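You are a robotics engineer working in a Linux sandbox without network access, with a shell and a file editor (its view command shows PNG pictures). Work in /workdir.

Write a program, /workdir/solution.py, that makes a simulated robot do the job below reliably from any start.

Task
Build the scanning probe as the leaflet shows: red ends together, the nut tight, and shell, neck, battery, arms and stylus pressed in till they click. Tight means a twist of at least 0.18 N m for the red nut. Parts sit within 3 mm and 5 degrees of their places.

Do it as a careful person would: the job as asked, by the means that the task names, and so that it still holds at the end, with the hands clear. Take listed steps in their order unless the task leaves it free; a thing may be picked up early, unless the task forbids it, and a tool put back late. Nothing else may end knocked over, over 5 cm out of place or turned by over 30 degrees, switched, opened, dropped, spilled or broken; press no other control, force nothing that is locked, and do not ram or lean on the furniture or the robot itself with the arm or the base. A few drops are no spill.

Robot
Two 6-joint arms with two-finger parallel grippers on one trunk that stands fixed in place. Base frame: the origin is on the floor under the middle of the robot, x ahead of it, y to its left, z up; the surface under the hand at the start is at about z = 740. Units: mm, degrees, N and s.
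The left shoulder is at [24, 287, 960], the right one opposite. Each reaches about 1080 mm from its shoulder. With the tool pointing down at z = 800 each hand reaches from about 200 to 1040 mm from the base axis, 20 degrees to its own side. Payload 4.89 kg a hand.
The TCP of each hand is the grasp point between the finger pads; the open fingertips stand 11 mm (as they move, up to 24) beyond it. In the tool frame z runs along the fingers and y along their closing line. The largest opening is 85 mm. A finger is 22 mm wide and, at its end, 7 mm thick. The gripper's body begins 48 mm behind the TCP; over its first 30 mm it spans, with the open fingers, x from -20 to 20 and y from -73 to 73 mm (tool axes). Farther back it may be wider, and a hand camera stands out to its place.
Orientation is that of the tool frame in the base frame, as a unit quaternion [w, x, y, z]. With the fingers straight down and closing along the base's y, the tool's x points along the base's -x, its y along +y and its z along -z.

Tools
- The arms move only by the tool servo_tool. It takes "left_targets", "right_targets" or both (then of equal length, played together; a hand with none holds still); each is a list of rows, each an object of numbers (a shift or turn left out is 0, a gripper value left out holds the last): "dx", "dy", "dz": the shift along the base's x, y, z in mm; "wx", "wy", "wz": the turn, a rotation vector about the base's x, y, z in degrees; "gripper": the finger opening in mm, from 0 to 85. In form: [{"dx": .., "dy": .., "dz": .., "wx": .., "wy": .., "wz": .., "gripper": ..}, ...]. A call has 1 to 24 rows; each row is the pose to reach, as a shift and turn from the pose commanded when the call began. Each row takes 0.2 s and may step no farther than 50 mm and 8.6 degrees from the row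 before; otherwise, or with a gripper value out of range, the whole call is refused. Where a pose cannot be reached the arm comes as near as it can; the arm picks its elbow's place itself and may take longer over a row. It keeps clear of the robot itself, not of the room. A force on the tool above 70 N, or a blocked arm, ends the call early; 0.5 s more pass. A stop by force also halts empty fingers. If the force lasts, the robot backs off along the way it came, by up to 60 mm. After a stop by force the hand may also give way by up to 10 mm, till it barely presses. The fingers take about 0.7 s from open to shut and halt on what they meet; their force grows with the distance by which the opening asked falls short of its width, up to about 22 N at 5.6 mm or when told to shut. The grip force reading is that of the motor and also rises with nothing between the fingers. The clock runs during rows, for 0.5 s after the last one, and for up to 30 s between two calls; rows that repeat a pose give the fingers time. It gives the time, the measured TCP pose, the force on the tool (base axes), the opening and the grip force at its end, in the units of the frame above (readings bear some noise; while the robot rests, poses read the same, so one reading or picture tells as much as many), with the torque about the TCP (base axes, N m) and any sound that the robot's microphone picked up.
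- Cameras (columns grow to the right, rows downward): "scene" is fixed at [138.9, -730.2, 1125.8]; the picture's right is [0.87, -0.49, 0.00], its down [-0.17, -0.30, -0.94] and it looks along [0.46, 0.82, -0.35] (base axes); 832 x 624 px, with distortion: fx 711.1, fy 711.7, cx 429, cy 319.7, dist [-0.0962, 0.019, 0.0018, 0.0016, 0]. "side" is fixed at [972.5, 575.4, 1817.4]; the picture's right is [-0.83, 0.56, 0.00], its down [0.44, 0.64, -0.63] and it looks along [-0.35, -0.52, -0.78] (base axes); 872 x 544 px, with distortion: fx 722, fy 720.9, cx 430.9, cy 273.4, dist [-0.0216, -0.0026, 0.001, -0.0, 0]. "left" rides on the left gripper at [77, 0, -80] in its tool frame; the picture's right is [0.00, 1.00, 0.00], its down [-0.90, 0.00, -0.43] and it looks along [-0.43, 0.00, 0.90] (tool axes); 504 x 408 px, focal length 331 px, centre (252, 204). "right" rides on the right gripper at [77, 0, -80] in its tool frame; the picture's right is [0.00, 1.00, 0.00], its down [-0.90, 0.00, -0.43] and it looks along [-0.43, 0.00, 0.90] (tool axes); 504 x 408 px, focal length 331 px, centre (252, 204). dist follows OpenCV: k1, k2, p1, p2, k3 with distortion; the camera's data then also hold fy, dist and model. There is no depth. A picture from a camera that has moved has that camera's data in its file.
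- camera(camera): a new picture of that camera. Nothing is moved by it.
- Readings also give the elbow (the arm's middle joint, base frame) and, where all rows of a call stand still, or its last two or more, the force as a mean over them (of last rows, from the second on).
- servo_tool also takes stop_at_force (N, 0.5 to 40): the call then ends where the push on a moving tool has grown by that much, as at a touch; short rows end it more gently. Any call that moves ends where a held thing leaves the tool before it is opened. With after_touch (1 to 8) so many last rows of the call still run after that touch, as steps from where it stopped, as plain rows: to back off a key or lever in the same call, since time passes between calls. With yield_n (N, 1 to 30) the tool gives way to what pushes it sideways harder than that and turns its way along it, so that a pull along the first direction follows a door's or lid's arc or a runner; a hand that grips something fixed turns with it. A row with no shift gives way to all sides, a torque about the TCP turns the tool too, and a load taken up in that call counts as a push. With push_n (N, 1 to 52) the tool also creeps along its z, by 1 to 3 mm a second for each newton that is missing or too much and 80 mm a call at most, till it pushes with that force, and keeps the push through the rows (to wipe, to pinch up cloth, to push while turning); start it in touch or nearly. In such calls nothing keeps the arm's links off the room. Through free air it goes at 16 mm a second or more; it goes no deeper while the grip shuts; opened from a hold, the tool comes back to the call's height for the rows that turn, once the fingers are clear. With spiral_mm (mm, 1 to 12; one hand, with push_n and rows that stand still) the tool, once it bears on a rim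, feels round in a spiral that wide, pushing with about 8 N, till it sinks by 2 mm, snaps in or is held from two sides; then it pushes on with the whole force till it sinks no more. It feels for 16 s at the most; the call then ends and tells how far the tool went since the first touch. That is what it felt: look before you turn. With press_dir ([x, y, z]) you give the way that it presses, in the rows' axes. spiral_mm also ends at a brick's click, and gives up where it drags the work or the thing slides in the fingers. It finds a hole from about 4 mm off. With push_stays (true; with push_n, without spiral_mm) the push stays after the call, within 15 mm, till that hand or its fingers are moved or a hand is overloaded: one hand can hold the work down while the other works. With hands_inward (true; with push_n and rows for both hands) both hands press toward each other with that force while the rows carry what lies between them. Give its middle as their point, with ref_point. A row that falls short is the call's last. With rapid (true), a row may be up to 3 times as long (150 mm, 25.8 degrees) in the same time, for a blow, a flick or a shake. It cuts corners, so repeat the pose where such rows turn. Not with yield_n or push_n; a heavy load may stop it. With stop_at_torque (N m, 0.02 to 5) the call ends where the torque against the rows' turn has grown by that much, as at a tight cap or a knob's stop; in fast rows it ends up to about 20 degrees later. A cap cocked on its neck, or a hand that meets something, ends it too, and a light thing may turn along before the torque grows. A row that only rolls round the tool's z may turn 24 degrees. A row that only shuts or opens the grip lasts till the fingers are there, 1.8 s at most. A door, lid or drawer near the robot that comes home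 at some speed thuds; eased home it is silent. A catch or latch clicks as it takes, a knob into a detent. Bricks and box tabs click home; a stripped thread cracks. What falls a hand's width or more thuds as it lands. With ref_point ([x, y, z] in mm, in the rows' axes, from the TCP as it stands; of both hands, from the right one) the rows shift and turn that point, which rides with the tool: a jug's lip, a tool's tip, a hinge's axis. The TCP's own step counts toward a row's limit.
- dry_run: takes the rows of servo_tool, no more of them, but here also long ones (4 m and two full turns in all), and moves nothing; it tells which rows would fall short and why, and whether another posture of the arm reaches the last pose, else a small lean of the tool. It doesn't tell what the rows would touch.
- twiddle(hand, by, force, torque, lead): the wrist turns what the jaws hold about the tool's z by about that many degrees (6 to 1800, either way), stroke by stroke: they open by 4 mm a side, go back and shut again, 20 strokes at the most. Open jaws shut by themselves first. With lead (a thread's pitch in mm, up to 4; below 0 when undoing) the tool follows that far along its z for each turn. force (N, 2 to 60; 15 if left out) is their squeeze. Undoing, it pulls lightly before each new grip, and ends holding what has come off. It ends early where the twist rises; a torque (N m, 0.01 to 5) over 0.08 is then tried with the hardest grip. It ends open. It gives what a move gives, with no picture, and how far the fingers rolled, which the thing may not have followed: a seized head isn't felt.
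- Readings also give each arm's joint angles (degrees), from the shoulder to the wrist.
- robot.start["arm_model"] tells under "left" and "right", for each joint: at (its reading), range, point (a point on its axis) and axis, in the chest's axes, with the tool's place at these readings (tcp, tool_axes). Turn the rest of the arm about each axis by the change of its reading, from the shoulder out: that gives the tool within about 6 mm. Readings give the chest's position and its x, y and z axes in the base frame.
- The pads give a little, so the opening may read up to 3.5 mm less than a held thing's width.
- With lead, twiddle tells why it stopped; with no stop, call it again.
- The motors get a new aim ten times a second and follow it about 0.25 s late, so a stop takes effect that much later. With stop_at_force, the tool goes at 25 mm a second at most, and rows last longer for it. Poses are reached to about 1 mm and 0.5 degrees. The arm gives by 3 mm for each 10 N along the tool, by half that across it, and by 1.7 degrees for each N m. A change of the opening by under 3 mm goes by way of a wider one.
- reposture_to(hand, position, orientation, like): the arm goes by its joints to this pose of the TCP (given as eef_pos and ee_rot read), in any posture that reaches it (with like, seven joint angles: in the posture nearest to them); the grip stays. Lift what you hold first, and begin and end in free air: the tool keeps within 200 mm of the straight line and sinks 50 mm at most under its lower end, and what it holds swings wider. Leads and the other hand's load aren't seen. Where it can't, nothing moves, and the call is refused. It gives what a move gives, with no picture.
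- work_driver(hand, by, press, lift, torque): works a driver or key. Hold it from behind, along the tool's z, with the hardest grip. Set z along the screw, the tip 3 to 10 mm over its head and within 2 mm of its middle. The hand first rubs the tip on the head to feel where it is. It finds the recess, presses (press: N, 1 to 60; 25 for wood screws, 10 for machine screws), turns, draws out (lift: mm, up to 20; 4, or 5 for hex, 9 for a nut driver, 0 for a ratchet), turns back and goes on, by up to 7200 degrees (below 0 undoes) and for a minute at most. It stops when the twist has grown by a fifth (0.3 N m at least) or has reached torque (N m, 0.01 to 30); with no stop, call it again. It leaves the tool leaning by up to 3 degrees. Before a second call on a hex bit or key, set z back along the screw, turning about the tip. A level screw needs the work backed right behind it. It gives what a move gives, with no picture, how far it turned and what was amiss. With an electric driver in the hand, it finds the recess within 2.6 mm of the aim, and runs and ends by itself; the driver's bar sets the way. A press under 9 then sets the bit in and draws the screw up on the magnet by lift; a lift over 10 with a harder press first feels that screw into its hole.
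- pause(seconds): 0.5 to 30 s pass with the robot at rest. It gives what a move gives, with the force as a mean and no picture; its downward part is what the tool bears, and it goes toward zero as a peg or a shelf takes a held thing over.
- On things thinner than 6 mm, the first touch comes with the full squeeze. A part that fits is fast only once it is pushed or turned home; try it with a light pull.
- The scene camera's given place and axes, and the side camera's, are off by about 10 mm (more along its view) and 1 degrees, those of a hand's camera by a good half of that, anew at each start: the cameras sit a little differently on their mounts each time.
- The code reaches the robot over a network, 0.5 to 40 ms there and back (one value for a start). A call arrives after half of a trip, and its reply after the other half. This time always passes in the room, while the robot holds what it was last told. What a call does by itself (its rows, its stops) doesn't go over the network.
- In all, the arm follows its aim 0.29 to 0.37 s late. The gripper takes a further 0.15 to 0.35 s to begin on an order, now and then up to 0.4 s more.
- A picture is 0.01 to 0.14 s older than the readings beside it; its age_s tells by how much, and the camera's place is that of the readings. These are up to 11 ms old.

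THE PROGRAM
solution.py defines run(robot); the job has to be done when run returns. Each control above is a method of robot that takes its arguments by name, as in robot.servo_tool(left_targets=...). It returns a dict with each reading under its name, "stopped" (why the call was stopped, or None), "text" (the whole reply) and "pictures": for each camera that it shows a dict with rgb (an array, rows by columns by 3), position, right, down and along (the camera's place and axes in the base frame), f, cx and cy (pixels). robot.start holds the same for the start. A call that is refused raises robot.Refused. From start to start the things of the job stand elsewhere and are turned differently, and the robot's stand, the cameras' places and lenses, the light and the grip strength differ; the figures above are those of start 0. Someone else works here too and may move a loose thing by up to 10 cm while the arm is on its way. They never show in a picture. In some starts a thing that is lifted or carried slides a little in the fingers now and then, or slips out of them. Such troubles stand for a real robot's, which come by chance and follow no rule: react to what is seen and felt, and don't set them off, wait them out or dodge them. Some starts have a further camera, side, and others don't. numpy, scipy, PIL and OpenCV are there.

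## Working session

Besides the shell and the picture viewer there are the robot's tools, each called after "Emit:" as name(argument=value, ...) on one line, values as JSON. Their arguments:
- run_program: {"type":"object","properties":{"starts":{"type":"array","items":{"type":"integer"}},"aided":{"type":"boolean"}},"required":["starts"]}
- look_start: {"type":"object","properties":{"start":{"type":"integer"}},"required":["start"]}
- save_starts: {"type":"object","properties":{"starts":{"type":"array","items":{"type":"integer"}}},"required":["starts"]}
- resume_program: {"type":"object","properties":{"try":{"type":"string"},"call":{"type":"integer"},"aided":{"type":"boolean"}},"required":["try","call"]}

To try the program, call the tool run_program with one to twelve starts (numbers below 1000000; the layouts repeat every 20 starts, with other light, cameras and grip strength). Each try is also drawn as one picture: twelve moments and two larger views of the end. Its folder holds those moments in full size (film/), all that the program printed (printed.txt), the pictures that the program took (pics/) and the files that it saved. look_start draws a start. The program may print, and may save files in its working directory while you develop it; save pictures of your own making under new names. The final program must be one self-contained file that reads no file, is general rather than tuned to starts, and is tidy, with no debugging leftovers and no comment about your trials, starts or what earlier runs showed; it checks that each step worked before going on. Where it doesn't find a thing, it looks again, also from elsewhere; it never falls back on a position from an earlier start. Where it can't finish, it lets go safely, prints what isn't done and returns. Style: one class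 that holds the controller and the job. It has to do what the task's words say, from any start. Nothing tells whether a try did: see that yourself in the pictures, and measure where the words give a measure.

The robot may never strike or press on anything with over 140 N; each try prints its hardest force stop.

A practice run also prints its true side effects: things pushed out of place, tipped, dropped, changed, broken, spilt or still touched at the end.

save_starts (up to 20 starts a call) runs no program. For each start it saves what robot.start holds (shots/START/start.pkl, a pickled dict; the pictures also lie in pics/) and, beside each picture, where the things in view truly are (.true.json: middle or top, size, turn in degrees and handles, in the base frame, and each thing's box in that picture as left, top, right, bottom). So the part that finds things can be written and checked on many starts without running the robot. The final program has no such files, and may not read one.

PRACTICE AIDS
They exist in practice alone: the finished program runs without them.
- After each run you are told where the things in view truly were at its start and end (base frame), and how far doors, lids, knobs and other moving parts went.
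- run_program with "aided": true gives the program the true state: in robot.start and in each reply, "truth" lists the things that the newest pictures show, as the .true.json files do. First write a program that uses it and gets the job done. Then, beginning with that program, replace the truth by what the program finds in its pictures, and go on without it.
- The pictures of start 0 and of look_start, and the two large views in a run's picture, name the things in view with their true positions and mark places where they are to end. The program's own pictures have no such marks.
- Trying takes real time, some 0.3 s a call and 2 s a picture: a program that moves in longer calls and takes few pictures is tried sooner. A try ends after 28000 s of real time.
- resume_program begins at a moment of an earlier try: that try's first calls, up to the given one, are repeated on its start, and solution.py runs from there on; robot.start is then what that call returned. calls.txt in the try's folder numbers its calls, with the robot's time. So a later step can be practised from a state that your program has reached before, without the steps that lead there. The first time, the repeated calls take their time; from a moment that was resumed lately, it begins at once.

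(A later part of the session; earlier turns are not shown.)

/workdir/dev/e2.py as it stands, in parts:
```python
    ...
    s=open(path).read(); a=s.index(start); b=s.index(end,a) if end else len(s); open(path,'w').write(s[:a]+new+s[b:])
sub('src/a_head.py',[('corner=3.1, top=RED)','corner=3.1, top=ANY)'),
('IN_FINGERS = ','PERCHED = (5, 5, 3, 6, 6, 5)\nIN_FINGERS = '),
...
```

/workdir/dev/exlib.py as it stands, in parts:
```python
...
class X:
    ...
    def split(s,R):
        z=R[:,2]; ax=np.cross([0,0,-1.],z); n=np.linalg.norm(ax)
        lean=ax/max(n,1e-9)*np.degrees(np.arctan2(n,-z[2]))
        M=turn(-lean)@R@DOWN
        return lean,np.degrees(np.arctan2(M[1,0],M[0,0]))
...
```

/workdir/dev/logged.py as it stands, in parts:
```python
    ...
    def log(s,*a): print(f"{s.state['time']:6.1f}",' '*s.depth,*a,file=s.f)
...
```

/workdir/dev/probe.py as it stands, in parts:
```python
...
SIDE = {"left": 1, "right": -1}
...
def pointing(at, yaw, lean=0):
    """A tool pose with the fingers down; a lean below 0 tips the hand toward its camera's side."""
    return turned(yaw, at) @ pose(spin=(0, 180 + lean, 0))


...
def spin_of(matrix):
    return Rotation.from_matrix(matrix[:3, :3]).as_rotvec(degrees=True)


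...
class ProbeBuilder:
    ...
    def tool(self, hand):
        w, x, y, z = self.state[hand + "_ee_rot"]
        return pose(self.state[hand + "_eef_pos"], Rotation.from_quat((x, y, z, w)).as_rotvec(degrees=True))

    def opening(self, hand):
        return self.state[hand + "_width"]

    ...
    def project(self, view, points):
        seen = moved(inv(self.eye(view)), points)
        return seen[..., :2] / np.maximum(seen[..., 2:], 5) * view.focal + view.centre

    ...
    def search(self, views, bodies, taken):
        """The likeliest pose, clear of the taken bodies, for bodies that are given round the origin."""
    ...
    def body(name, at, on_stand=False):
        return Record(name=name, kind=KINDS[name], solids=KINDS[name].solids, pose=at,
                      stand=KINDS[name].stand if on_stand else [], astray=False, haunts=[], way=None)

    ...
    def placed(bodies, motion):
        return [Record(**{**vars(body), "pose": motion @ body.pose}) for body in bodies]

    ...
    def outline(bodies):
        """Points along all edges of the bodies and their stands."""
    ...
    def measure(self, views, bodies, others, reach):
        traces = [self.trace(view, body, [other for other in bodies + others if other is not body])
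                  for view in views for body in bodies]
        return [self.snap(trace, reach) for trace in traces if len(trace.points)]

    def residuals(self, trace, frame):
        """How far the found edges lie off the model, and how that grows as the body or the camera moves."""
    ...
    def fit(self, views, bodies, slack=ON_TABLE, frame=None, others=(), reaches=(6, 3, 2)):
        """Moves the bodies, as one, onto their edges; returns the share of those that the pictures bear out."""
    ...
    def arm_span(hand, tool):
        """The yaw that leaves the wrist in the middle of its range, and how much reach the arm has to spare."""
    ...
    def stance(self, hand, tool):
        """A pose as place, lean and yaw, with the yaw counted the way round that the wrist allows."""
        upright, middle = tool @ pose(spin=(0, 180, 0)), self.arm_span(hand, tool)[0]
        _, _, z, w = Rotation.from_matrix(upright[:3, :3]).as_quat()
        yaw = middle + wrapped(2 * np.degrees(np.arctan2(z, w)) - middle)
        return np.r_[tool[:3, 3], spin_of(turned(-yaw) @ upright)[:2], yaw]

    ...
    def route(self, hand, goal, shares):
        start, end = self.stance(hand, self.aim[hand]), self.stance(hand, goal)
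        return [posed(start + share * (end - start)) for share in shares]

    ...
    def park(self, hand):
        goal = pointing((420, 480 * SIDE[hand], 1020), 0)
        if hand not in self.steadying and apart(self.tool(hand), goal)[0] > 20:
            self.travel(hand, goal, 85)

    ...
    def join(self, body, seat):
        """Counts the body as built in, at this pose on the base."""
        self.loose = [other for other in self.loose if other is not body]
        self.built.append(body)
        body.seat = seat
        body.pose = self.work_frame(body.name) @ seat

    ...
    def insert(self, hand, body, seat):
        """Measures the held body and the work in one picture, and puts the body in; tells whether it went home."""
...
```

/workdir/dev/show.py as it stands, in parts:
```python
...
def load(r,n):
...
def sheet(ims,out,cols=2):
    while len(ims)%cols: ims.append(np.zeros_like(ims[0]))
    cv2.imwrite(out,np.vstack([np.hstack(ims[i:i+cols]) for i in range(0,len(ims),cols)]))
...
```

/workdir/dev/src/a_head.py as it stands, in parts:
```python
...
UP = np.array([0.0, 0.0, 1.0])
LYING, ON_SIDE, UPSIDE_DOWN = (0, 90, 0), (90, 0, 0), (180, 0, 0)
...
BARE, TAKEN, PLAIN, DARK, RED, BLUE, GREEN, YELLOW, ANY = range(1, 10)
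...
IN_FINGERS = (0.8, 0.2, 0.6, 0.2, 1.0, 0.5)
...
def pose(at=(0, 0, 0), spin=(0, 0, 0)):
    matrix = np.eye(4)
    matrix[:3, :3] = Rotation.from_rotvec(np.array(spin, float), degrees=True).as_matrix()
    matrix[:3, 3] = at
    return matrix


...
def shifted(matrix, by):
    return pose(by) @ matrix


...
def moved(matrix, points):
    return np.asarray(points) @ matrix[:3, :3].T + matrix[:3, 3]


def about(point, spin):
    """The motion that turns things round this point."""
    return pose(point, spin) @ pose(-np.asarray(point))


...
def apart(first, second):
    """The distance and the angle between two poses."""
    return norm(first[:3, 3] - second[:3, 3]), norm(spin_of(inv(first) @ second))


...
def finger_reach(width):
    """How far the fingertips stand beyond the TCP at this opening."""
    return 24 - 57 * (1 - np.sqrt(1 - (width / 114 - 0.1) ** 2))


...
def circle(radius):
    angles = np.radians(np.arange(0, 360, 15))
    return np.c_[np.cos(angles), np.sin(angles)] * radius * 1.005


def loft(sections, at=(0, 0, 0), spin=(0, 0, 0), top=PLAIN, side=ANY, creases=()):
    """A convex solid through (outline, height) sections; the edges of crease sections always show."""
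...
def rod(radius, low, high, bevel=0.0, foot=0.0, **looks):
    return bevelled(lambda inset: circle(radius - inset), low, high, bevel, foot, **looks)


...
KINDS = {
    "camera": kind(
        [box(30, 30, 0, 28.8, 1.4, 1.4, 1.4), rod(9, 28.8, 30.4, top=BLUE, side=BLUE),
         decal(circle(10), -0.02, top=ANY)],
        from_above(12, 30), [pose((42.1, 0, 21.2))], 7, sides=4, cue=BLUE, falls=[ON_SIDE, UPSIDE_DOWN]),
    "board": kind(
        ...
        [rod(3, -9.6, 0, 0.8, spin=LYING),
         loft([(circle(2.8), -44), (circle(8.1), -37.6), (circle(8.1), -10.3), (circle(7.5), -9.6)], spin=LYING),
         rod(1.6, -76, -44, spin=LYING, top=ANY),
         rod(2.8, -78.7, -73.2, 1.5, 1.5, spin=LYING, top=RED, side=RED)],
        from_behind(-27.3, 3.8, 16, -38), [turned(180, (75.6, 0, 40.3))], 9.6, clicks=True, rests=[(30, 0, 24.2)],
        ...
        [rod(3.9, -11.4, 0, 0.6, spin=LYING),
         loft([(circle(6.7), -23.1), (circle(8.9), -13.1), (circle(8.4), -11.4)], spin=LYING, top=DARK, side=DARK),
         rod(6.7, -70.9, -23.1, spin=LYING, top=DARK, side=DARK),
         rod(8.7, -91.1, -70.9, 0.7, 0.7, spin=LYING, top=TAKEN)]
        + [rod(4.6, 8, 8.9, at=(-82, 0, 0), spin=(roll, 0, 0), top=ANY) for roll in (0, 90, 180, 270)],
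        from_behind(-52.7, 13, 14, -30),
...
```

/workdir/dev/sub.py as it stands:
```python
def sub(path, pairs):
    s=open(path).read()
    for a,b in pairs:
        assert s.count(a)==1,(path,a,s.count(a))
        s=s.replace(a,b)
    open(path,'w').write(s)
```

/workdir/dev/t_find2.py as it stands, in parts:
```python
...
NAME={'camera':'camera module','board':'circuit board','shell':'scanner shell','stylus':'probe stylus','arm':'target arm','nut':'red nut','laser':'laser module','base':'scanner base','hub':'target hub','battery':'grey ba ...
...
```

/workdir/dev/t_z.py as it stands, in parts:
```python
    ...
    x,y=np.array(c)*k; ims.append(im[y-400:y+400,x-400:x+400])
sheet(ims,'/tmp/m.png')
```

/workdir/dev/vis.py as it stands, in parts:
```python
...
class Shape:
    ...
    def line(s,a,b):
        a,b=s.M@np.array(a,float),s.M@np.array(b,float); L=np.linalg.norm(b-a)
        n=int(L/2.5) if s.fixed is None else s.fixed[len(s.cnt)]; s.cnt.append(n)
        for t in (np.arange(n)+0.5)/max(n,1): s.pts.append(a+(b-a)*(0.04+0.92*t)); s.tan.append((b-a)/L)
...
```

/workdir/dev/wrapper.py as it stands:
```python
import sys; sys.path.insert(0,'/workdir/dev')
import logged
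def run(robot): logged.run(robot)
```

```bash
cd /workdir; n=$(grep -n "insert . *.* battery" runs/015_start141/log.txt | head -1 | cut -d: -f1); sed -n "$((n-14)),+34p" runs/015_start141/log.txt | cut -c1-170; echo; grep -n "fit .* battery\|TRUTH grey" runs/015_start141/log.txt | cut -c1-150; grep -h -o "REACH.*" runs/015*/log.txt | cut -c1-140 | sort | uniq -c | sort -rn | head; grep -h -m1 -A3 "robot's body" runs/015_start140/calls.txt | cut -c1-600
```

```text
 315.3     LOOK 32 left
 315.3     refind 32 battery 0.87 [499.4 186.8 740. ] y-123.3 d [-0.3 -0.2 -0. ] [ 0.  -0.   0.1]
 315.3     > take left battery
 316.9      . l  [499.8 187.  794.2] [  -0.2   -0.1 -123.5] n4 g48 err [0.4 0.2 0.3] 0.4 F [-0.5  0.1 -0.9] T [0.02, 0.01, 0.0] w 48.6 
 319.0      . l  [499.3 187.6 772.8] [   0.1    0.1 -123.1] n7 gNone err [-0.1  0.8 -0.1] 0.2 F [ 0.4 -0.3 -0. ] T [0.02, 0.03, 0.03] w 48.6 force=8.0
 320.2      . l  [499.3 187.6 772.8] [  -0.1    0.1 -123.1] n1 g0 err [-0.1  0.8 -0.1] 0.2 F [ 0.1 -0.1 -0.1] T [0.0, -0.02, 0.01] w 33.9 
 321.9      . l  [498.8 187.8 788.5] [  -0.1    0.1 -123.1] n5 gNone err [-0.6  1.   0.6] 0.2 F [ 0.   0.2 -0.6] T [0.02, 0.03, -0.01] w 33.9 force=15.0
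 321.9     < take True
 323.3    . l  [498.8 187.5 807.2] [   0.1    0.1 -123.1] n4 gNone err [-0.6  0.7  0.4] 0.2 F [-0.5  0.4 -1. ] T [0.0, 0.01, 0.0] w 33.9 
 325.6    . l  [482.7 159.4 806.9] [  0.1  -0.2 -87.6] n8 gNone err [-0.   0.   0.1] 0.3 F [-0.1  0.7 -0.5] T [0.01, -0.02, -0.01] w 33.9 
 327.6    . l  [482.7 160.9 953.5] [ -0.2  -0.1 -87.7] n7 gNone err [-0.   1.5  0.7] 0.3 F [-0.9  0.3  0.3] T [0.0, -0.01, 0.03] w 33.9 
 331.3    . l  [440.9  90.5 953. ] [0.  0.2 0.7] n15 gNone err [-0.1 -0.6  0.1] 0.4 F [ 1.   0.1 -1.1] T [-0.01, 0.03, -0.02] w 33.9 
 335.0    . l  [399.3  21.8 952.5] [-0.2  0.1 89.6] n15 gNone err [ 0.  -0.7 -0.3] 0.2 F [-0.2  0.3 -0.8] T [0.01, -0.01, 0.0] w 33.9 
 336.8    . l  [398.8  22.9 853.6] [-0.2  0.1 89.6] n6 gNone err [-0.5  0.4  0.3] 0.2 F [ 0.   0.3 -1.8] T [0.02, -0.05, 0.02] w 33.9 
 336.8    > insert left battery
 338.3     . l  [398.7  22.9 853.6] [-0.2  0.1 89.6] n4 gNone err [-0.6  0.4  0.3] 0.2 F [ 0.2  0.  -1.5] T [0.05, -0.02, 0.0] w 33.9 
 338.3     > find_work left
 338.3      TRUTH grey battery [399.  23. 834.] 90.0 tilt 0
 338.3      LOOK 33 left
 338.3      > check_grip battery
 338.3       fit 33 battery 1 0.62 [398.1  19.9 822.5] y89.9 d [ 0.4 -2.8  1.5] [-0.1  5.2  0.2]
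 338.3      fit 33 base 6 0.82 [399.6  58.3 740. ] y-90.3 d [0.1 0.1 0. ] [ 0. -0.  0.]
 338.3     > feel_in left 6
 340.5      . l  [398.7  22.2 839.4] [ 0.2 -5.3 89.6] n6 gNone err [-0.3 -0.4 -0.5] 0.3 F [-0.1 -0.2 -0.8] T [-0.04, 0.03, 0.01] w 33.9 force=6.0
 342.4      . l  [399.1  21.7 834. ] [ 0.1 -5.3 89.6] n6 gNone err [ 0.1 -0.9  0.6] 0.2 F [ 0.5 -0.4  0.8] T [-0.07, -0.01, 0.02] w 33.9 force=6.0
 342.4     > press left 3
 343.5      . l  [399.1  21.6 834. ] [ 0.1 -5.3 89.6] n5 gNone err [ 0.  -0.9  4.6] 0.2 F [-0.4 -0.7  1. ] T [-0.04, -0.03, -0.03] w 33.9 force=5.3 stopped in row 3 (left
 344.7      . l  [399.2  21.5 834. ] [ 0.1 -5.3 89.6] n5 gNone err [ 0.1 -0.   4.9] 0.0 F [ 0.4 -0.3  1.7] T [-0.05, 0.02, 0.0] w 33.9 force=7.4 stopped in row 4 (left ha
 346.2      . l  [399.2  21.4 833.8] [ 0.1 -5.3 89.6] n4 gNone err [-0.1 -0.1  2.2] 0.0 F [-0.4  1.   5.6] T [-0.11, -0.02, -0.02] w 33.9 force=9.1
 347.4      . l  [399.4  21.1 833.6] [ 0.1 -4.9 89.6] n3 gNone err [ 0.2 -0.5  3.8] 0.3 F [-1.4  2.3 10. ] T [-0.14, 0.0, -0.03] w 33.9 force=7.5
 348.5      . l  [399.2  21.6 833.9] [ 0.1 -5.3 89.6] n2 gNone err [ 0.2 -0.5 -0.2] 0.0 F [ 0.6 -1.   0.5] T [-0.03, -0.04, 0.0] w 33.9 
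 348.5     < press 2.71
 350.4     . l  [399.3  23.2 851.7] [ 0.2 -5.3 89.6] n6 gNone err [ 0.3  0.6 -0.2] 0.3 F [-0.   0.2 -0.5] T [0.02, 0.0, -0.02] w 33.9 force=12.0
 350.4    < insert False
 350.4    > insert left battery

368: 338.3      TRUTH grey battery [399.  23. 834.] 90.0 tilt 0
371: 338.3       fit 33 battery 1 0.62 [398.1  19.9 822.5] y89.9 d [ 0.4 -2.8  1.5] [-0.1  5.2  0.2]
390: 351.8       fit 34 battery 1 0.68 [398.8  22.9 820.9] y89.8 d [ 0.2 -0.3  0.3] [-0.   0.2 -0.1]
409: 365.4       fit 35 battery 1 0.66 [397.8  22.5 820.2] y89.7 d [ 0.1 -0.1  0. ] [-0.   0.1 -0.1]
441: 395.6     TRUTH grey battery [415. 256. 753.] -10.0 tilt 0
458: 414.3      TRUTH grey battery [399.  24. 829.] 89.0 tilt 0
461: 414.3       fit 37 battery 1 0.62 [398.5  20.  818.3] y89.3 d [ 0.3 -2.6 -2.2] [-0.1  5.4  0.1]
480: 427.6       fit 38 battery 1 0.66 [396.7  21.  820.4] y88.7 d [ 0.3 -0.1  0.1] [-0.1  0.1 -0.1]
522: 478.8       fit 39 battery 1 0.67 [396.4  22.4 820.6] y88.7 d [ 0.2  0.1 -0. ] [-0.   0.1 -0. ]
552: 503.4      TRUTH grey battery [397.  23. 812.] 88.0 tilt 0
556: 503.4      fit 40 battery 1 0.93 [397.1  22.  799.2] y87.9 d [ 0.   0.  -0.3] [ 0.  -0.  -0.2]
      6 REACH: row 1 (row 1: the arm would meet the robot's body; short by 12.0 mm and 1.0 degrees)
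      2 REACH: row 1 (row 1: the arm would meet the robot's body; short by 14.0 mm and 1.0 degrees)
      1 REACH: row 4 (row 4: the arm would meet the robot's body; short by 5.0 mm and 0.0 degrees)
      1 REACH: row 1 (row 1: the arm would meet the robot's body; short by 13.0 mm and 1.0 degrees)
```

```bash
cd /workdir/dev; cat > e4.py <<'EOF'
from sub import sub
sub('src/a_head.py',[
("""         loft([(circle(2.8), -44), (circle(8.1), -37.6), (circle(8.1), -10.3), (circle(7.5), -9.6)], spin=LYING),
         rod(1.6, -76, -44, spin=LYING, top=ANY),
         rod(2.8, -78.7, -73.2, 1.5, 1.5, spin=LYING, top=RED, side=RED)],""",
"""         loft([(circle(2), -43.4), (circle(8.1), -37.5), (circle(8.4), -10.4), (circle(7.8), -9.6)], spin=LYING),
         rod(1.7, -76, -43.4, spin=LYING, top=ANY),
         loft([(circle(2.9 * np.cos(angle)), 2.9 * np.sin(angle) - 75.8) for angle in np.linspace(-1.2, 1.2, 5)],
              spin=LYING, top=RED, side=RED)],"""),
("""         loft([(circle(6.7), -23.1), (circle(8.9), -13.1), (circle(8.4), -11.4)], spin=LYING, top=DARK, side=DARK),
         rod(6.7, -70.9, -23.1, spin=LYING, top=DARK, side=DARK),
         rod(8.7, -91.1, -70.9, 0.7, 0.7, spin=LYING, top=TAKEN)]
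        + [rod(4.6, 8, 8.9,""",
"""         loft([(circle(7.2), -22.9), (circle(9.1), -12.2), (circle(8.6), -11.4)], spin=LYING, top=DARK, side=DARK),
         rod(6.4, -71.7, -23.3, spin=LYING, top=DARK, side=DARK),
         rod(8.7, -91, -71.7, 1.2, 0.3, spin=LYING, top=TAKEN)]
        + [rod(4.9, 8, 9,"""),
])
EOF
python3 e4.py; sh mk.sh
cat > t_grip2.py <<'EOF'
from t_dims import *
from t_find2 import NAME
def items(runs):
    out=[]
    for d in sorted(sum((glob.glob(f'/workdir/runs/{r}*') for r in runs),[])):
        fresh=False
        for l in open(d+'/log.txt'):
            if '> take' in l: fresh=True
            m=re.search(r'LOOK (\d+) ',l)
            if m and fresh:
                p=pickle.load(open(f'{d}/v{int(m[1]):03d}.pkl','rb'))
                if p['hand'] in p['held']: out.append((os.path.basename(d),int(m[1]),p['held'][p['hand']][0]))
                fresh=False
    return out
def one(it):
    b,v=load(it[0],it[1]); body=b.held[v.hand]; body.pose=v.tool@body.grip; body.width=b.opening(v.hand)
    pinch = moved(v.tool, (0, 0, finger_reach(body.width) - 6)); R=[]
    pts=b.outline([b.body(body.name,pose())]); mid=(pts.min(0)+pts.max(0))/2
    T=[t for t in v.truth if t['name']==NAME[body.name]]; c=moved(body.pose,mid)
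    t=min(T,key=lambda t:norm(t['centre']-c)) if T else None
    for slide in (0,2.5,5,7.5,10):
      for tilt in (0,-5,5):
        o=b.placed([body],shifted(about(pinch, v.tool[:3, 1] * tilt), -UP * slide)); s=b.fit([v],o,IN_FINGERS,v.tool); d=apart(o[0].pose,body.pose)
        R.append((s,slide,tilt,o[0].pose))
    far=[r for r in R if apart(r[3],R[0][3])[0]>1.5 or apart(r[3],R[0][3])[1]>2.5]
    f=max(far,key=lambda r:r[0]); f0=max([r for r in far if r[2]==0] or [(0,0,0)],key=lambda r:r[0])
    return it[2],R[0][0],f[0],f[1],f[2],f0[0],f0[1],(t['centre']-c if t else np.zeros(3)),(t.get('tilt',0)-np.degrees(np.arccos(min(1,body.pose[2,2]))) if t else 0),it,(R[0][3][:3,3]-body.pose[:3,3]),apart(R[0][3],body.pose)[1]
if __name__=='__main__':
    with mp.Pool(2) as p: R=p.map(one,items(sys.argv[1:]))
    np.set_printoptions(precision=2,suppress=True,linewidth=200)
    for n in KINDS:
        r=[x for x in R if x[0]==n]
        if not r: continue
        s=np.array([x[1] for x in r]); q=np.array([x[2]/x[1] for x in r]); q0=np.array([x[5]/x[1] for x in r])
        print(n,len(r),'local',np.percentile(s,[0,10,50]),'any/local',np.percentile(q,[50,90,100]),'slide/local',np.percentile(q0,[50,90,100]),'dz',np.mean([x[10][2] for x in r]).round(2),np.std([x[10][2] for x in r]).round(2),'ang',np.percentile([x[11] for x in r],[50,90]))
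        for x in r:
            if x[2]/x[1]>1.1 or abs(x[7][2])>2: print('   ',x[9][:2],f'{x[1]:.2f} best {x[2]:.2f} slide {x[3]} tilt {x[4]} pure {x[5]:.2f} {x[6]} truth',x[7].round(1),round(x[8]%90))
EOF
OMP_NUM_THREADS=1 timeout 570 python3 t_grip2.py 011 012 014 015
```

```text
camera 15 local [0.4  0.6  0.84] any/local [0.79 0.91 1.66] slide/local [0.42 0.73 1.66] dz 0.11 0.26 ang [0.26 0.5 ]
    ('012_start127', 24) 0.40 best 0.67 slide 2.5 tilt 0 pure 0.67 2.5 truth [-0.8  0.7 -3.3] 90
board 15 local [0.34 0.43 0.53] any/local [1.04 1.39 1.66] slide/local [0.98 1.3  1.39] dz 0.08 0.1 ang [0.38 0.77]
    ('011_start120', 21) 0.49 best 0.63 slide 2.5 tilt 0 pure 0.63 2.5 truth [ 0.5 -0.6 -0.7] 90
    ('012_start126', 21) 0.64 best 0.74 slide 2.5 tilt -5 pure 0.58 10 truth [-0.9 -0.7 -1.2] 90
    ('014_start135', 21) 0.47 best 0.69 slide 10 tilt -5 pure 0.66 10 truth [ 0.4 -0.2 -0. ] 90
    ('014_start136', 21) 0.66 best 0.74 slide 0 tilt -5 pure 0.61 2.5 truth [ 1.1 -0.1  0.3] 90
    ('015_start138', 21) 0.52 best 0.66 slide 10 tilt 5 pure 0.64 7.5 truth [-1.1  0.5 -0.8] 90
    ('015_start140', 22) 0.34 best 0.56 slide 10 tilt 5 pure 0.45 7.5 truth [ 0.9  0.  -0.3] 90
    ('015_start141', 21) 0.66 best 0.75 slide 7.5 tilt 0 pure 0.75 7.5 truth [-0.4 -0.  -1. ] 90
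shell 14 local [0.38 0.42 0.49] any/local [0.86 1.   1.07] slide/local [0.85 1.   1.07] dz -0.26 0.23 ang [0.42 1.05]
stylus 9 local [0.76 0.78 0.83] any/local [0.68 0.87 0.94] slide/local [0.41 0.87 0.94] dz -0.1 0.25 ang [0.55 0.68]
arm 44 local [0.42 0.57 0.62] any/local [0.9  1.07 1.23] slide/local [0.51 0.65 1.14] dz 0.66 0.43 ang [0.67 0.82]
    ('014_start134', 73) 0.55 best 0.67 slide 2.5 tilt 5 pure 0.29 5 truth [-0.7 -0.4 -0.7] 90
    ('015_start138', 49) 0.61 best 0.68 slide 2.5 tilt 5 pure 0.42 2.5 truth [ 0.9  0.6 -0.9] 90
    ('015_start139', 58) 0.42 best 0.48 slide 5 tilt 5 pure 0.48 5 truth [ 1.   0.8 -3.3] 1
nut 12 local [0.38 0.61 0.85] any/local [0.86 0.97 1.11] slide/local [0.84 0.93 0.97] dz 0.0 0.24 ang [0.34 0.68]
    ('015_start141', 45) 0.38 best 0.43 slide 2.5 tilt -5 pure 0.31 2.5 truth [-0.4  0.2 -0.2] 90
laser 15 local [0.42 0.5  0.68] any/local [0.84 0.96 1.08] slide/local [0.73 0.85 0.92] dz 0.08 0.26 ang [0.32 0.97]
hub 12 local [0.62 0.73 0.78] any/local [0.65 0.9  0.91] slide/local [0.34 0.89 0.91] dz 0.34 0.38 ang [0.49 0.86]
battery 13 local [0.34 0.42 0.81] any/local [0.71 1.54 1.81] slide/local [0.64 1.33 1.54] dz 0.37 0.18 ang [0.29 0.53]
    ('015_start141', 33) 0.34 best 0.62 slide 0 tilt 5 pure 0.48 5 truth [ 1.3  0.3 -0.5] 90
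    ('015_start141', 37) 0.37 best 0.62 slide 2.5 tilt 5 pure 0.57 2.5 truth [ 0.8  1.4 -4.9] 90
neck 14 local [0.4  0.48 0.64] any/local [0.87 1.02 1.1 ] slide/local [0.83 1.   1.07] dz 0.05 0.22 ang [0.19 0.25]
    ('015_start141', 30) 0.45 best 0.50 slide 2.5 tilt -5 pure 0.49 2.5 truth [ 0.2 -0.2 -0.8] 90
```

```bash
cd /workdir/dev; cat > t_inhand.py <<'EOF'
from show import *
ims=[]
for x in sys.argv[1:]:
    r,n=x.split(':'); b,v=load(r,int(n)); body=b.held[v.hand]; body.pose=v.tool@body.grip; body.width=b.opening(v.hand)
    c=b.placed([body],pose()); s=b.fit([v],c,IN_FINGERS,v.tool)
    t=b.measure([v],c,[],2)[0]; e=b.residuals(t,pose())[0]; k=3
    im=cv2.resize(np.uint8(255*(v.rgb/255.)**0.65),None,fx=k,fy=k,interpolation=cv2.INTER_CUBIC)[...,::-1].copy()
    for p,w,ee in zip(t.pixels,t.weight,e): cv2.circle(im,tuple(np.int32((p+0.5)*k)),1,(0,255,0) if w>.3 and abs(ee)<.8 else (0,0,255) if w>.3 else (255,128,0),-1)
    m=np.clip(b.project(v,moved(v.tool,(0,0,15)))*k,240,(504*k-240,408*k-240)); im=im[int(m[1])-240:int(m[1])+240,int(m[0])-240:int(m[0])+240].copy(); cv2.putText(im,f'{x[-6:]} {s:.2f} n{len(e)} {(c[0].pose[:3,3]-body.pose[:3,3])[2]:.1f}',(5,20),0,0.6,(255,255,255),2); ims.append(im)
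sheet(ims,'/tmp/m.png',4)
EOF
python3 t_inhand.py 015_start141:33 015_start141:37 015_start138:33 014_start135:21 015_start140:22 015_start141:21 015_start141:30 015_start141:45 015_start138:27 015_start141:18 012_start127:24 015_start139:58
```

```text
(no output)
```

View /tmp/m.png

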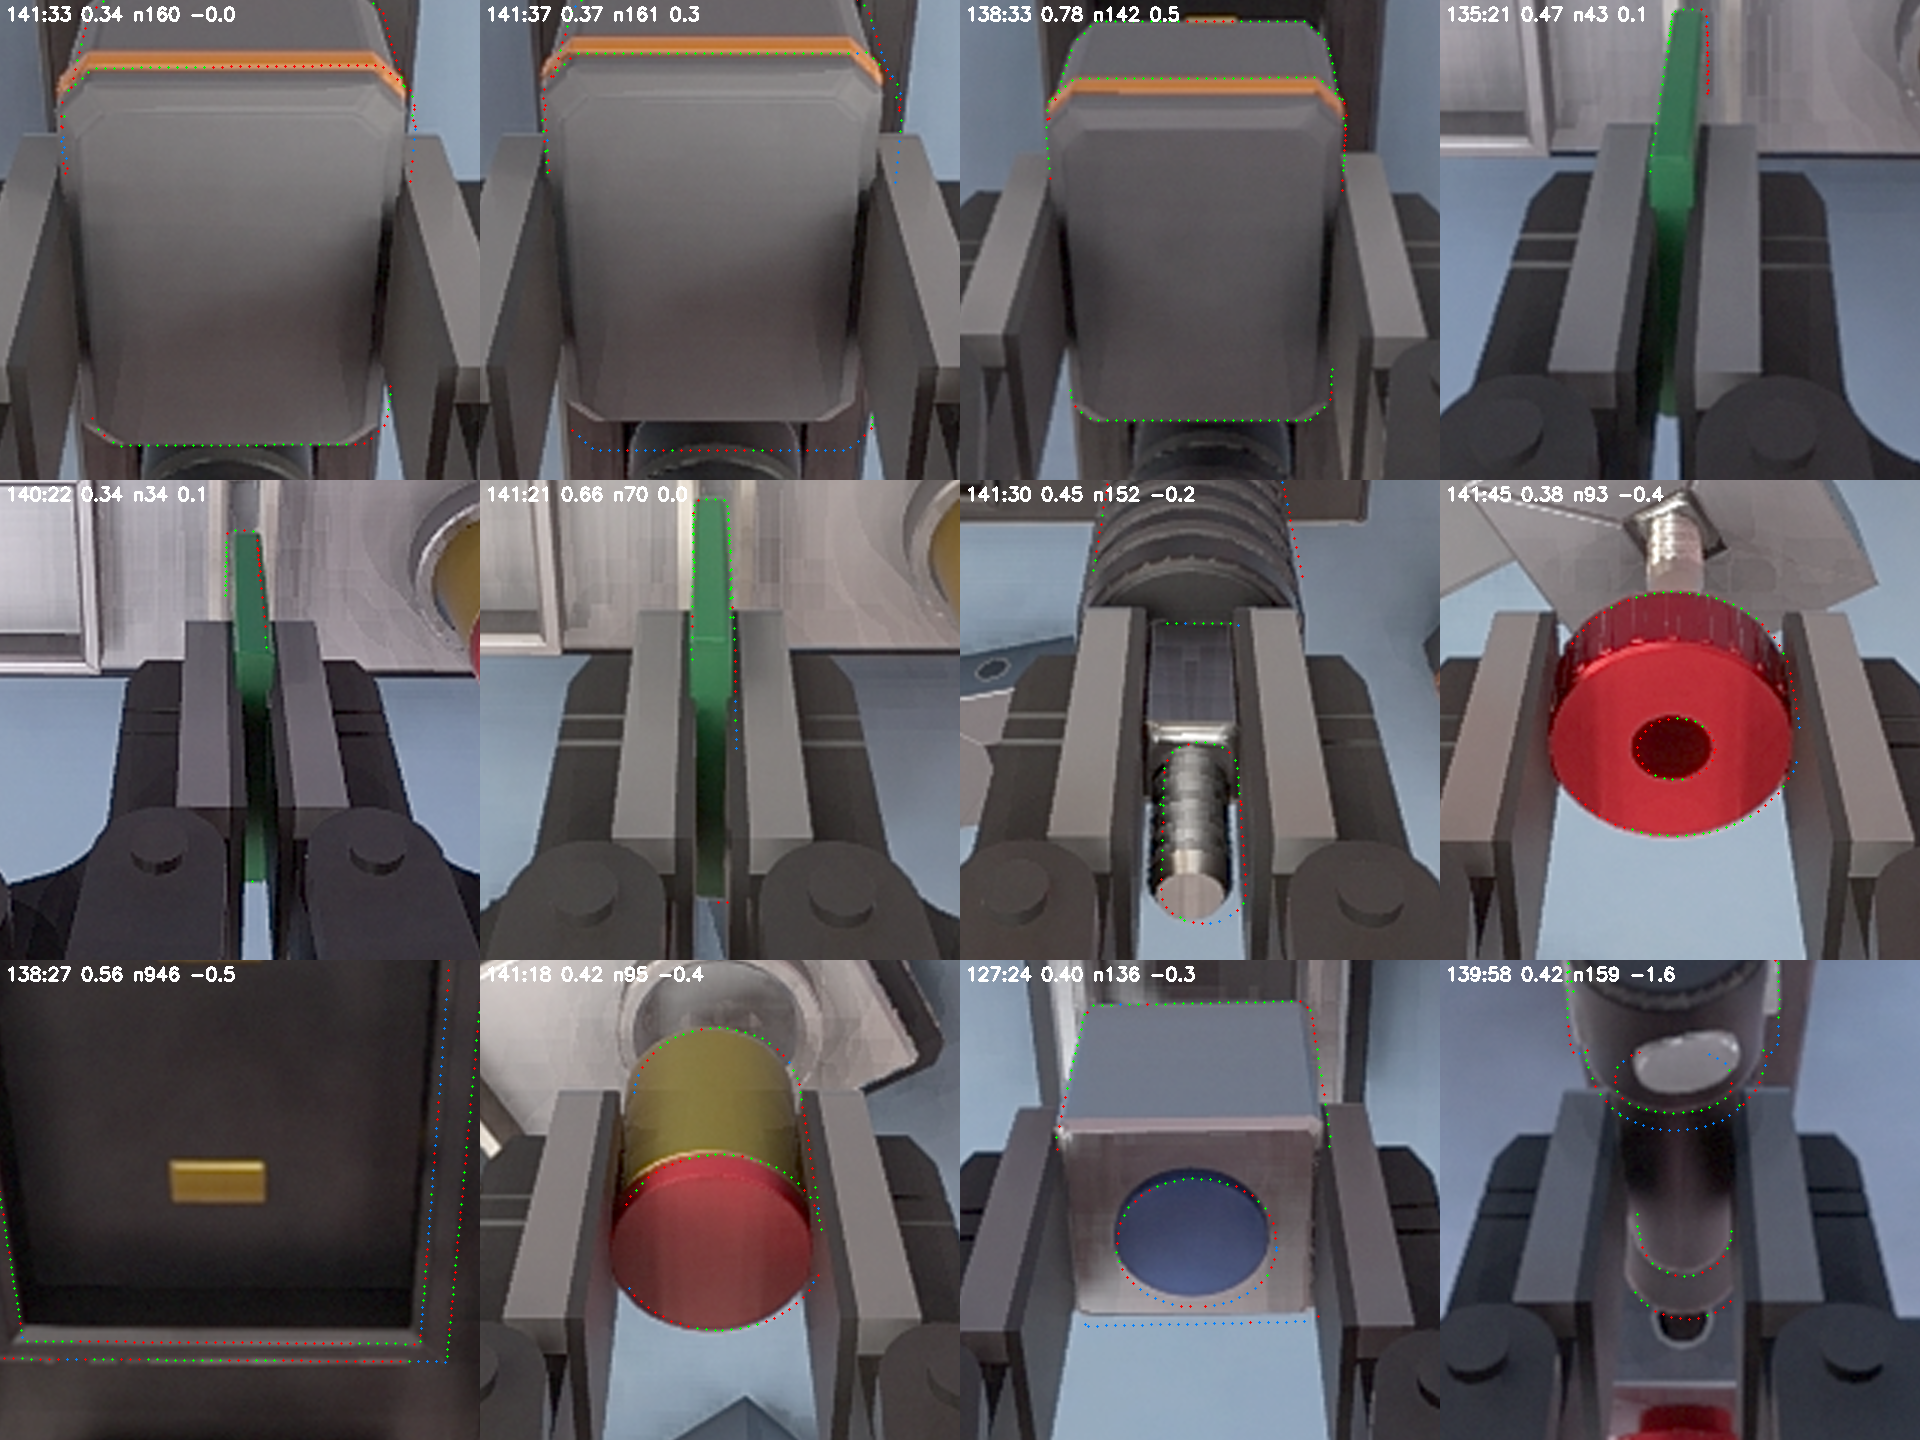

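```bash
cd /workdir/dev; cat > t_stats.py <<'EOF'
import sys,glob,re
for d in sorted(sum((glob.glob(f'/workdir/runs/{r}*') for r in sys.argv[1:]),[])):
    out=[]; name=None; n=0; on=False; last=''
    for l in open(d+'/log.txt'):
        m=re.search(r'> insert (\w+) (\w+)',l)
        if m: name=m[2][:3]; n=0; extra=''
        if '> feel_in' in l: on=True; continue
        if on and ' . ' in l[:20]: n+=1
        elif on: on=False
        if '> press_anew' in l: extra='+'
        if '< insert' in l: out.append(f"{name}{n//2}{extra}{'' if 'True' in l else 'X'}")
        if 'heard' in l:
            for w in re.findall(r'heard: (\w+)',l):
                if w!='snap': out.append('<'+w+'>')
        if '! ' in l[:22] and l[7:].strip().startswith('! ') and l!=last:
            msg=re.search(r'\((.*)\)',l)[1][:40]
            if not out or out[-1]!='!'+msg: out.append('!'+msg)
        if '> look_about' in l: out.append('la')
        if '> hold_shell' in l and '> mend' in last: out.append('MEND')
        last=l
    print(d[-3:],' '.join(out))
EOF
python3 t_stats.py 014 015
cat > exp2.py <<'EOF'
import numpy as np,pickle,re
def job(b,P):
    rng=np.random.default_rng(1); out=[]
    for hand in ('right','left'):
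        b.park(hand)
    for i in range(700):
        hand=('right','left')[i%2]; s=P.SIDE[hand]
        lean=rng.choice([0,-20,-30,-38,-45]); at=(rng.uniform(200,520),s*rng.uniform(-250,450),rng.uniform(765,960))
        goal=P.pointing(at,rng.uniform(-180,180),lean)
        origin=b.aim[hand]; poses=b.route(hand,goal,np.linspace(0,1,25)[1:]); rows=[]
        for t in poses: rows.append(dict(zip(("dx","dy","dz","wx","wy","wz"),np.r_[t[:3,3]-origin[:3,3],P.spin_of(t@P.inv(origin))].tolist())))
        try: r=b.robot.dry_run(**{hand+'_targets':rows}); txt=r['text']
        except Exception as e: txt='REFUSED '+str(e)
        out.append((hand,poses,txt))
        if i<2: b.log({k:v for k,v in r.items() if k!='pictures'})
    pickle.dump(out,open('dry.pkl','wb'))
EOF
cat > ../solution.py <<'EOF'
import sys; sys.path.insert(0,'/workdir/dev')
import logged,exp2
def run(robot): logged.run(robot,exp2.job)
EOF
```

```text
134 !"the laser can't be found" las5 boa1 cam1 she1 nec1 bat1 hub1 nut1 arm1 arm1 arm1 arm1 <pop> sty15
135 las1 boa1 cam1 she1 nec1 bat1 hub1 !'the nut has slipped' nut1 !'the right hand was stopped: stopped in  !"the arm can't be picked up" !'the right hand was stopped: stopped in 
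136 las5 boa2 cam4 she1 nec1 bat5 hub1 nut1 arm1 arm2 arm1 arm1 sty16X sty9 !"the left hand can't reach [437. 196. 95 !"the left hand can't reach [ 420.  480. 
137 las1 boa1 cam1 she1 nec1 bat1 hub1 <pop> nut1 arm1 arm1 arm1 arm1 !"the probe isn't where it was" !"the base can't be found"
138 la la las1 boa1 cam2 she1 nec1 bat1 hub1 nut1 arm16X arm16X arm16X !"the arm doesn't go home" arm16X arm16X arm5X !"the arm doesn't go home" arm1 arm16X arm16X arm16X !"the arm doesn't go home" arm1 arm1 arm1 sty1+X sty1+X sty1+X !"the stylus doesn't go home" sty1
139 la la las1 boa1 cam5 she1 nec1 bat3 hub1 nut1 arm1 arm16X arm16X arm16X !"the arm doesn't go home" arm16X arm16X arm16X !"the arm doesn't go home" arm16X arm16X arm16X !"the arm doesn't go home" arm16X arm16X arm16X !"the arm doesn't go home" arm1 arm1 arm1 sty1
140 la la las1 boa1 cam1 she1 nec1 bat1 hub1 nut1 arm2 arm2 arm2 arm16X arm16X arm16X !"the arm doesn't go home" arm1 sty1+X sty1+X sty1+X !"the stylus doesn't go home" !"the right hand can't reach [ 420. -480.
141 la la las7 boa1 cam1 she1 nec1 bat1X bat1X bat2X !"the battery doesn't go home" bat1X bat16X bat1+ hub1 nut1 arm6+X arm1+X arm1+X !"the arm doesn't go home" arm7+X arm1+X arm1+X !"the arm doesn't go home" arm1 arm2 arm1 arm1 sty1
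```

Emit:
run_program(starts=[0], aided=true)

```text
start 0: the program ran to its end; ended at 20 s after 702 calls; force stops 0; side effects: none; picture: runs/016_start0/film.png
truly, at the start (base frame, mm): scanner base middle [513.0, -147.0, 755.0], turned -105.0 degrees; laser module middle [684.0, 84.0, 755.0], turned 137.0 degrees; camera module middle [753.0, -20.0, 755.0], turned -173.0 degrees; circuit board middle [540.0, 202.0, 759.0], turned -90.0 degrees; target hub middle [435.0, -341.0, 751.0], turned 171.0 degrees; scanner shell middle [400.0, 189.0, 765.0], turned -120.0 degrees; scanner neck middle [547.0, 110.0, 790.0], turned 60.0 degrees; grey battery middle [585.0, 15.0, 753.0], turned 10.0 degrees; red nut middle [633.0, -66.0, 748.0], turned -150.0 degrees; probe stylus middle [534.0, -336.0, 764.0], turned -90.0 degrees; target arm middle [652.0, -155.0, 763.0], turned -90.0 degrees; target arm middle [652.0, -205.0, 763.0], turned -90.0 degrees; target arm middle [652.0, -256.0, 763.0], turned -90.0 degrees; target arm middle [652.0, -306.0, 763.0], turned -90.0 degrees; module carton middle [850.0, -470.0, 770.0], turned -95.0 degrees; scanner leaflet middle [916.0, -57.0, 873.0], turned -95.0 degrees
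truly, at the end (base frame, mm): scanner base middle [513.0, -147.0, 755.0], turned -105.0 degrees; laser module middle [684.0, 84.0, 755.0], turned 137.0 degrees; camera module middle [753.0, -20.0, 755.0], turned -173.0 degrees; circuit board middle [540.0, 202.0, 759.0], turned -90.0 degrees; target hub middle [435.0, -341.0, 751.0], turned 171.0 degrees; scanner shell middle [400.0, 189.0, 765.0], turned -120.0 degrees; scanner neck middle [547.0, 110.0, 790.0], turned 60.0 degrees; grey battery middle [585.0, 15.0, 753.0], turned 10.0 degrees; red nut middle [633.0, -66.0, 748.0], turned -150.0 degrees; probe stylus middle [534.0, -336.0, 764.0], turned -90.0 degrees; target arm middle [652.0, -155.0, 763.0], turned -90.0 degrees; target arm middle [652.0, -205.0, 763.0], turned -90.0 degrees; target arm middle [652.0, -256.0, 763.0], turned -90.0 degrees; target arm middle [652.0, -306.0, 763.0], turned -90.0 degrees
t 6.3 real 176 built 0 {} twist 0.0
```

```bash
cd /workdir/dev; cp wrapper.py ../solution.py; grep "text" ../runs/016_start0/log.txt | cut -c1-500; cat > t_dry.py <<'EOF'
from show import *
import re,collections
D=pickle.load(open('/workdir/runs/016_start0/dry.pkl','rb')); c=collections.Counter()
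for h,p,t in D: c[re.sub(r'[-\d.]+','#',t)[:170]]+=1
for k,v in c.most_common(12): print(v,repr(k))
print([t for h,p,t in D if 'body' in t][0][:900])
EOF
python3 t_dry.py
```

```text
   6.3  {'stopped': None, 'text': 'every row is in reach', 'every row is in reach': '', 'truth': [{'name': 'scanner base', 'centre': [513.0, -147.0, 755.0], 'size': [140.0, 56.0, 30.0], 'yaw': -105.0, 'tilt': 0, 'foot_top_z': [740.0, 770.0]}, {'name': 'laser module', 'centre': [684.0, 84.0, 755.0], 'size': [22.0, 22.0, 30.0], 'yaw': 137.0, 'tilt': 0, 'foot_top_z': [740.0, 770.0]}, {'name': 'camera module', 'centre': [753.0, -20.0, 755.0], 'size': [30.0, 30.0, 30.0], 'yaw': -173.0, 'tilt': 0, 'fo
   6.3  {'stopped': None, 'text': "left hand would fall short: row 18, 19, 20, 21, 22, 23, 24 (row 18: the arm would meet the robot's body; short by 11.0 mm and 2.0 degrees; another posture of the arm reaches the last pose)", 'left hand would fall short': "row 18, 19, 20, 21, 22, 23, 24 (row 18: the arm would meet the robot's body; short by 11.0 mm and 2.0 degrees; another posture of the arm reaches the last pose)", 'truth': [{'name': 'scanner base', 'centre': [513.0, -147.0, 755.0], 'size': [14
540 'every row is in reach'
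9 'right hand would fall short: row #, #, # (row #: joint # at its end (# is at the shoulder); short by # mm and # degrees; another posture of the arm reaches the last pose)'
9 'right hand would fall short: row # (row #: joint # at its end (# is at the shoulder); short by # mm and # degrees; another posture of the arm reaches the last pose)'
8 'left hand would fall short: row #, # (row #: joint # at its end (# is at the shoulder); short by # mm and # degrees; another posture of the arm reaches the last pose)'
8 'right hand would fall short: row #, #, #, # (row #: joint # at its end (# is at the shoulder); short by # mm and # degrees; another posture of the arm reaches the last po'
8 'left hand would fall short: row #, #, #, # (row #: joint # at its end (# is at the shoulder); short by # mm and # degrees; another posture of the arm reaches the last pos'
6 "right hand would fall short: row #, #, #, #, #, #, #, #, #, #, #, # (row #: the arm would meet the robot's body; short by # mm and # degrees; no clear posture reaches the"
5 'right hand would fall short: row # (row #: joint # at its end (# is at the shoulder); short by # mm and # degrees; no clear posture reaches the last pose from here; it do'
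4 "right hand would fall short: row #, #, #, #, #, #, #, #, #, # (row #: the arm would meet the robot's body; short by # mm and # degrees; no clear posture reaches the last "
4 'left hand would fall short: row # (row #: joint # at its end (# is at the shoulder); short by # mm and # degrees; another posture of the arm reaches the last pose)'
4 'right hand would fall short: row #, #, #, #, # (row #: joint # at its end (# is at the shoulder); short by # mm and # degrees; another posture of the arm reaches the last'
3 "right hand would fall short: row #, #, #, #, #, #, #, # (row #: the arm would meet the robot's body; short by # mm and # degrees; no clear posture reaches the last pose f"
left hand would fall short: row 18, 19, 20, 21, 22, 23, 24 (row 18: the arm would meet the robot's body; short by 11.0 mm and 2.0 degrees; another posture of the arm reaches the last pose)
```

```bash
cd /workdir/dev; cat > t_dry.py <<'EOF'
from show import *
import re,collections
np.set_printoptions(precision=0,suppress=True,linewidth=200)
D=pickle.load(open('/workdir/runs/016_start0/dry.pkl','rb')); b,_=load('015_start138',1)
good,bad=[],[]
def feat(h,t):
    w=moved(t,(0,0,-242)); m,r=b.arm_span(h,t); s=SIDE[h]
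    return [w[0],w[1]*s,w[2],r,(b.stance(h,t)[5]-m)*s,np.degrees(np.arccos(-t[2,2])),t[0,3],t[1,3]*s]
for h,p,t in D:
    m=re.search(r'\(row (\d+): ([^;]*)',t)
    k=int(m[1])-1 if m else 24
    good+=[feat(h,x) for x in p[:k]]
    if m: bad.append((m[2][:24],feat(h,p[k])))
print(collections.Counter(x[0] for x in bad)); good=np.array(good)
for k in sorted({x[0] for x in bad}):
    B=np.array([x[1] for x in bad if x[0]==k]); print(k,len(B),'modelled ok:',((B[:,3]>0)&(abs(B[:,4])<168)).sum()); print(B[(B[:,3]>0)&(abs(B[:,4])<168)][:25])
im=np.full((900,700,3),255,np.uint8)
for g in good: cv2.circle(im,(int(g[0]),int(g[1]+350)),1,(0,170,0),-1)
for k,g in bad: cv2.circle(im,(int(g[0]),int(g[1]+350)),3,(0,0,255) if 'arm would' in k else (255,0,0),-1)
for x in range(0,700,100): cv2.line(im,(x,0),(x,900),(200,200,200)); cv2.putText(im,str(x),(x,12),0,.4,0)
for y in range(-300,550,100): cv2.line(im,(0,y+350),(700,y+350),(200,200,200)); cv2.putText(im,str(y),(0,y+350),0,.4,0)
cv2.imwrite('/tmp/m.png',im)
EOF
python3 t_dry.py
```

```text
Counter({'joint 6 at its end (1 is': 78, 'the arm would meet the r': 71, 'the arm would meet the o': 11})
joint 6 at its end (1 is 78 modelled ok: 64
[[ 520.  -61. 1165.  214. -151.   18.  444.  -53.]
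 [ 462. -116. 1151.  204. -144.   30.  342. -104.]
 [ 411.  123. 1055.  221. -164.   36.  268.  141.]
 [ 452.  -19. 1033.  262. -153.   39.  300.    3.]
 [ 419. -141. 1082.  229. -141.    0.  419. -141.]
 [ 470. -190. 1116.  142. -140.   41.  311. -175.]
 [ 422.  -84. 1033.  213. -145.    0.  422.  -84.]
 [ 519.   57.  993.  230. -159.   36.  376.   67.]
 [ 320. -121. 1039.  130. -134.   18.  247. -113.]
 [ 398.  -66. 1073.  208. -141.   26.  291.  -59.]
 [ 562.   48. 1080.  254. -163.   39.  409.   67.]
 [ 396.  -50. 1096.  206. -143.   36.  255.  -41.]
 [ 312.   11. 1168.  122. -145.   16.  247.   20.]
 [ 477.  460. 1147.  189.  160.   39.  324.  450.]
 [ 594. -219.  959.   71. -147.   43.  430. -196.]
 [ 354.  -56. 1185.  164. -136.   16.  288.  -56.]
 [ 291.  379. 1187.    4.  156.    0.  291.  379.]
 [ 617.  439. 1119.  305.  168.   38.  468.  430.]
 [ 387.   35. 1034.  197. -148.   25.  285.   40.]
 [ 402. -180. 1094.  212. -132.   18.  326. -179.]
 [ 299.  -19. 1207.  109. -142.    0.  299.  -19.]
 [ 515.   66. 1103.  299. -161.   35.  377.   80.]
 [ 269. -118. 1155.   79. -126.    0.  269. -118.]
 [ 374.  -15. 1032.  184. -141.   30.  253.  -14.]
 [ 341.  -21. 1173.  151. -138.   18.  269.  -21.]]
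the arm would meet the o 11 modelled ok: 2
[[ 202. -222. 1060.   12.  120.   39.  291.  -97.]
 [ 236. -247. 1029.   46.  -72.    0.  236. -247.]]
the arm would meet the r 71 modelled ok: 22
[[ 325.  446. 1038.   36.  -41.   32.  451.  434.]
 [ 324.  370. 1035.   39.  -55.   36.  439.  289.]
 [ 291.  335. 1073.   16.   16.   21.  368.  378.]
 [ 283.  332. 1092.    9.  -37.   30.  393.  283.]
 [ 327.  420. 1033.   37.  -72.   35.  430.  328.]
 [ 301.  324. 1069.   29.  -39.   30.  407.  265.]
 [ 315.  414. 1061.   25.  -15.   30.  432.  447.]
 [ 313.  438. 1070.   24.  -26.   18.  388.  452.]
 [ 324.  405. 1043.   35.  -22.   28.  435.  416.]
 [ 306.  395. 1065.   17.  -32.   27.  415.  386.]
 [ 299.  299. 1053.   37.   32.   29.  393.  365.]
 [ 317.  338. 1025.   40.  -43.   26.  409.  282.]
 [ 308.  435. 1081.   18.  -21.   17.  375.  453.]
 [ 293.  446. 1196.    4. -144.   20.  274.  365.]
 [ 279.  302. 1078.   18.  -33.   30.  385.  245.]
 [ 269.  276. 1085.   24.    1.   32.  396.  272.]
 [ 304.  488. 1058.   24.  -84.   23.  378.  432.]
 [ 272.  322. 1112.    3.   -2.   36.  411.  344.]
 [ 307.  349. 1028.   27. -114.   30.  290.  229.]
 [ 302.  -61.  963.  112.  -75.   43.  209. -198.]
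 [ 300.  393. 1069.   12.  -71.    0.  300.  393.]
 [ 271.  302. 1093.   11.    1.   24.  368.  311.]]/workdir/dev/t_dry.py:8: RuntimeWarning: invalid value encountered in arccos
  return [w[0],w[1]*s,w[2],r,(b.stance(h,t)[5]-m)*s,np.degrees(np.arccos(-t[2,2])),t[0,3],t[1,3]*s]
```

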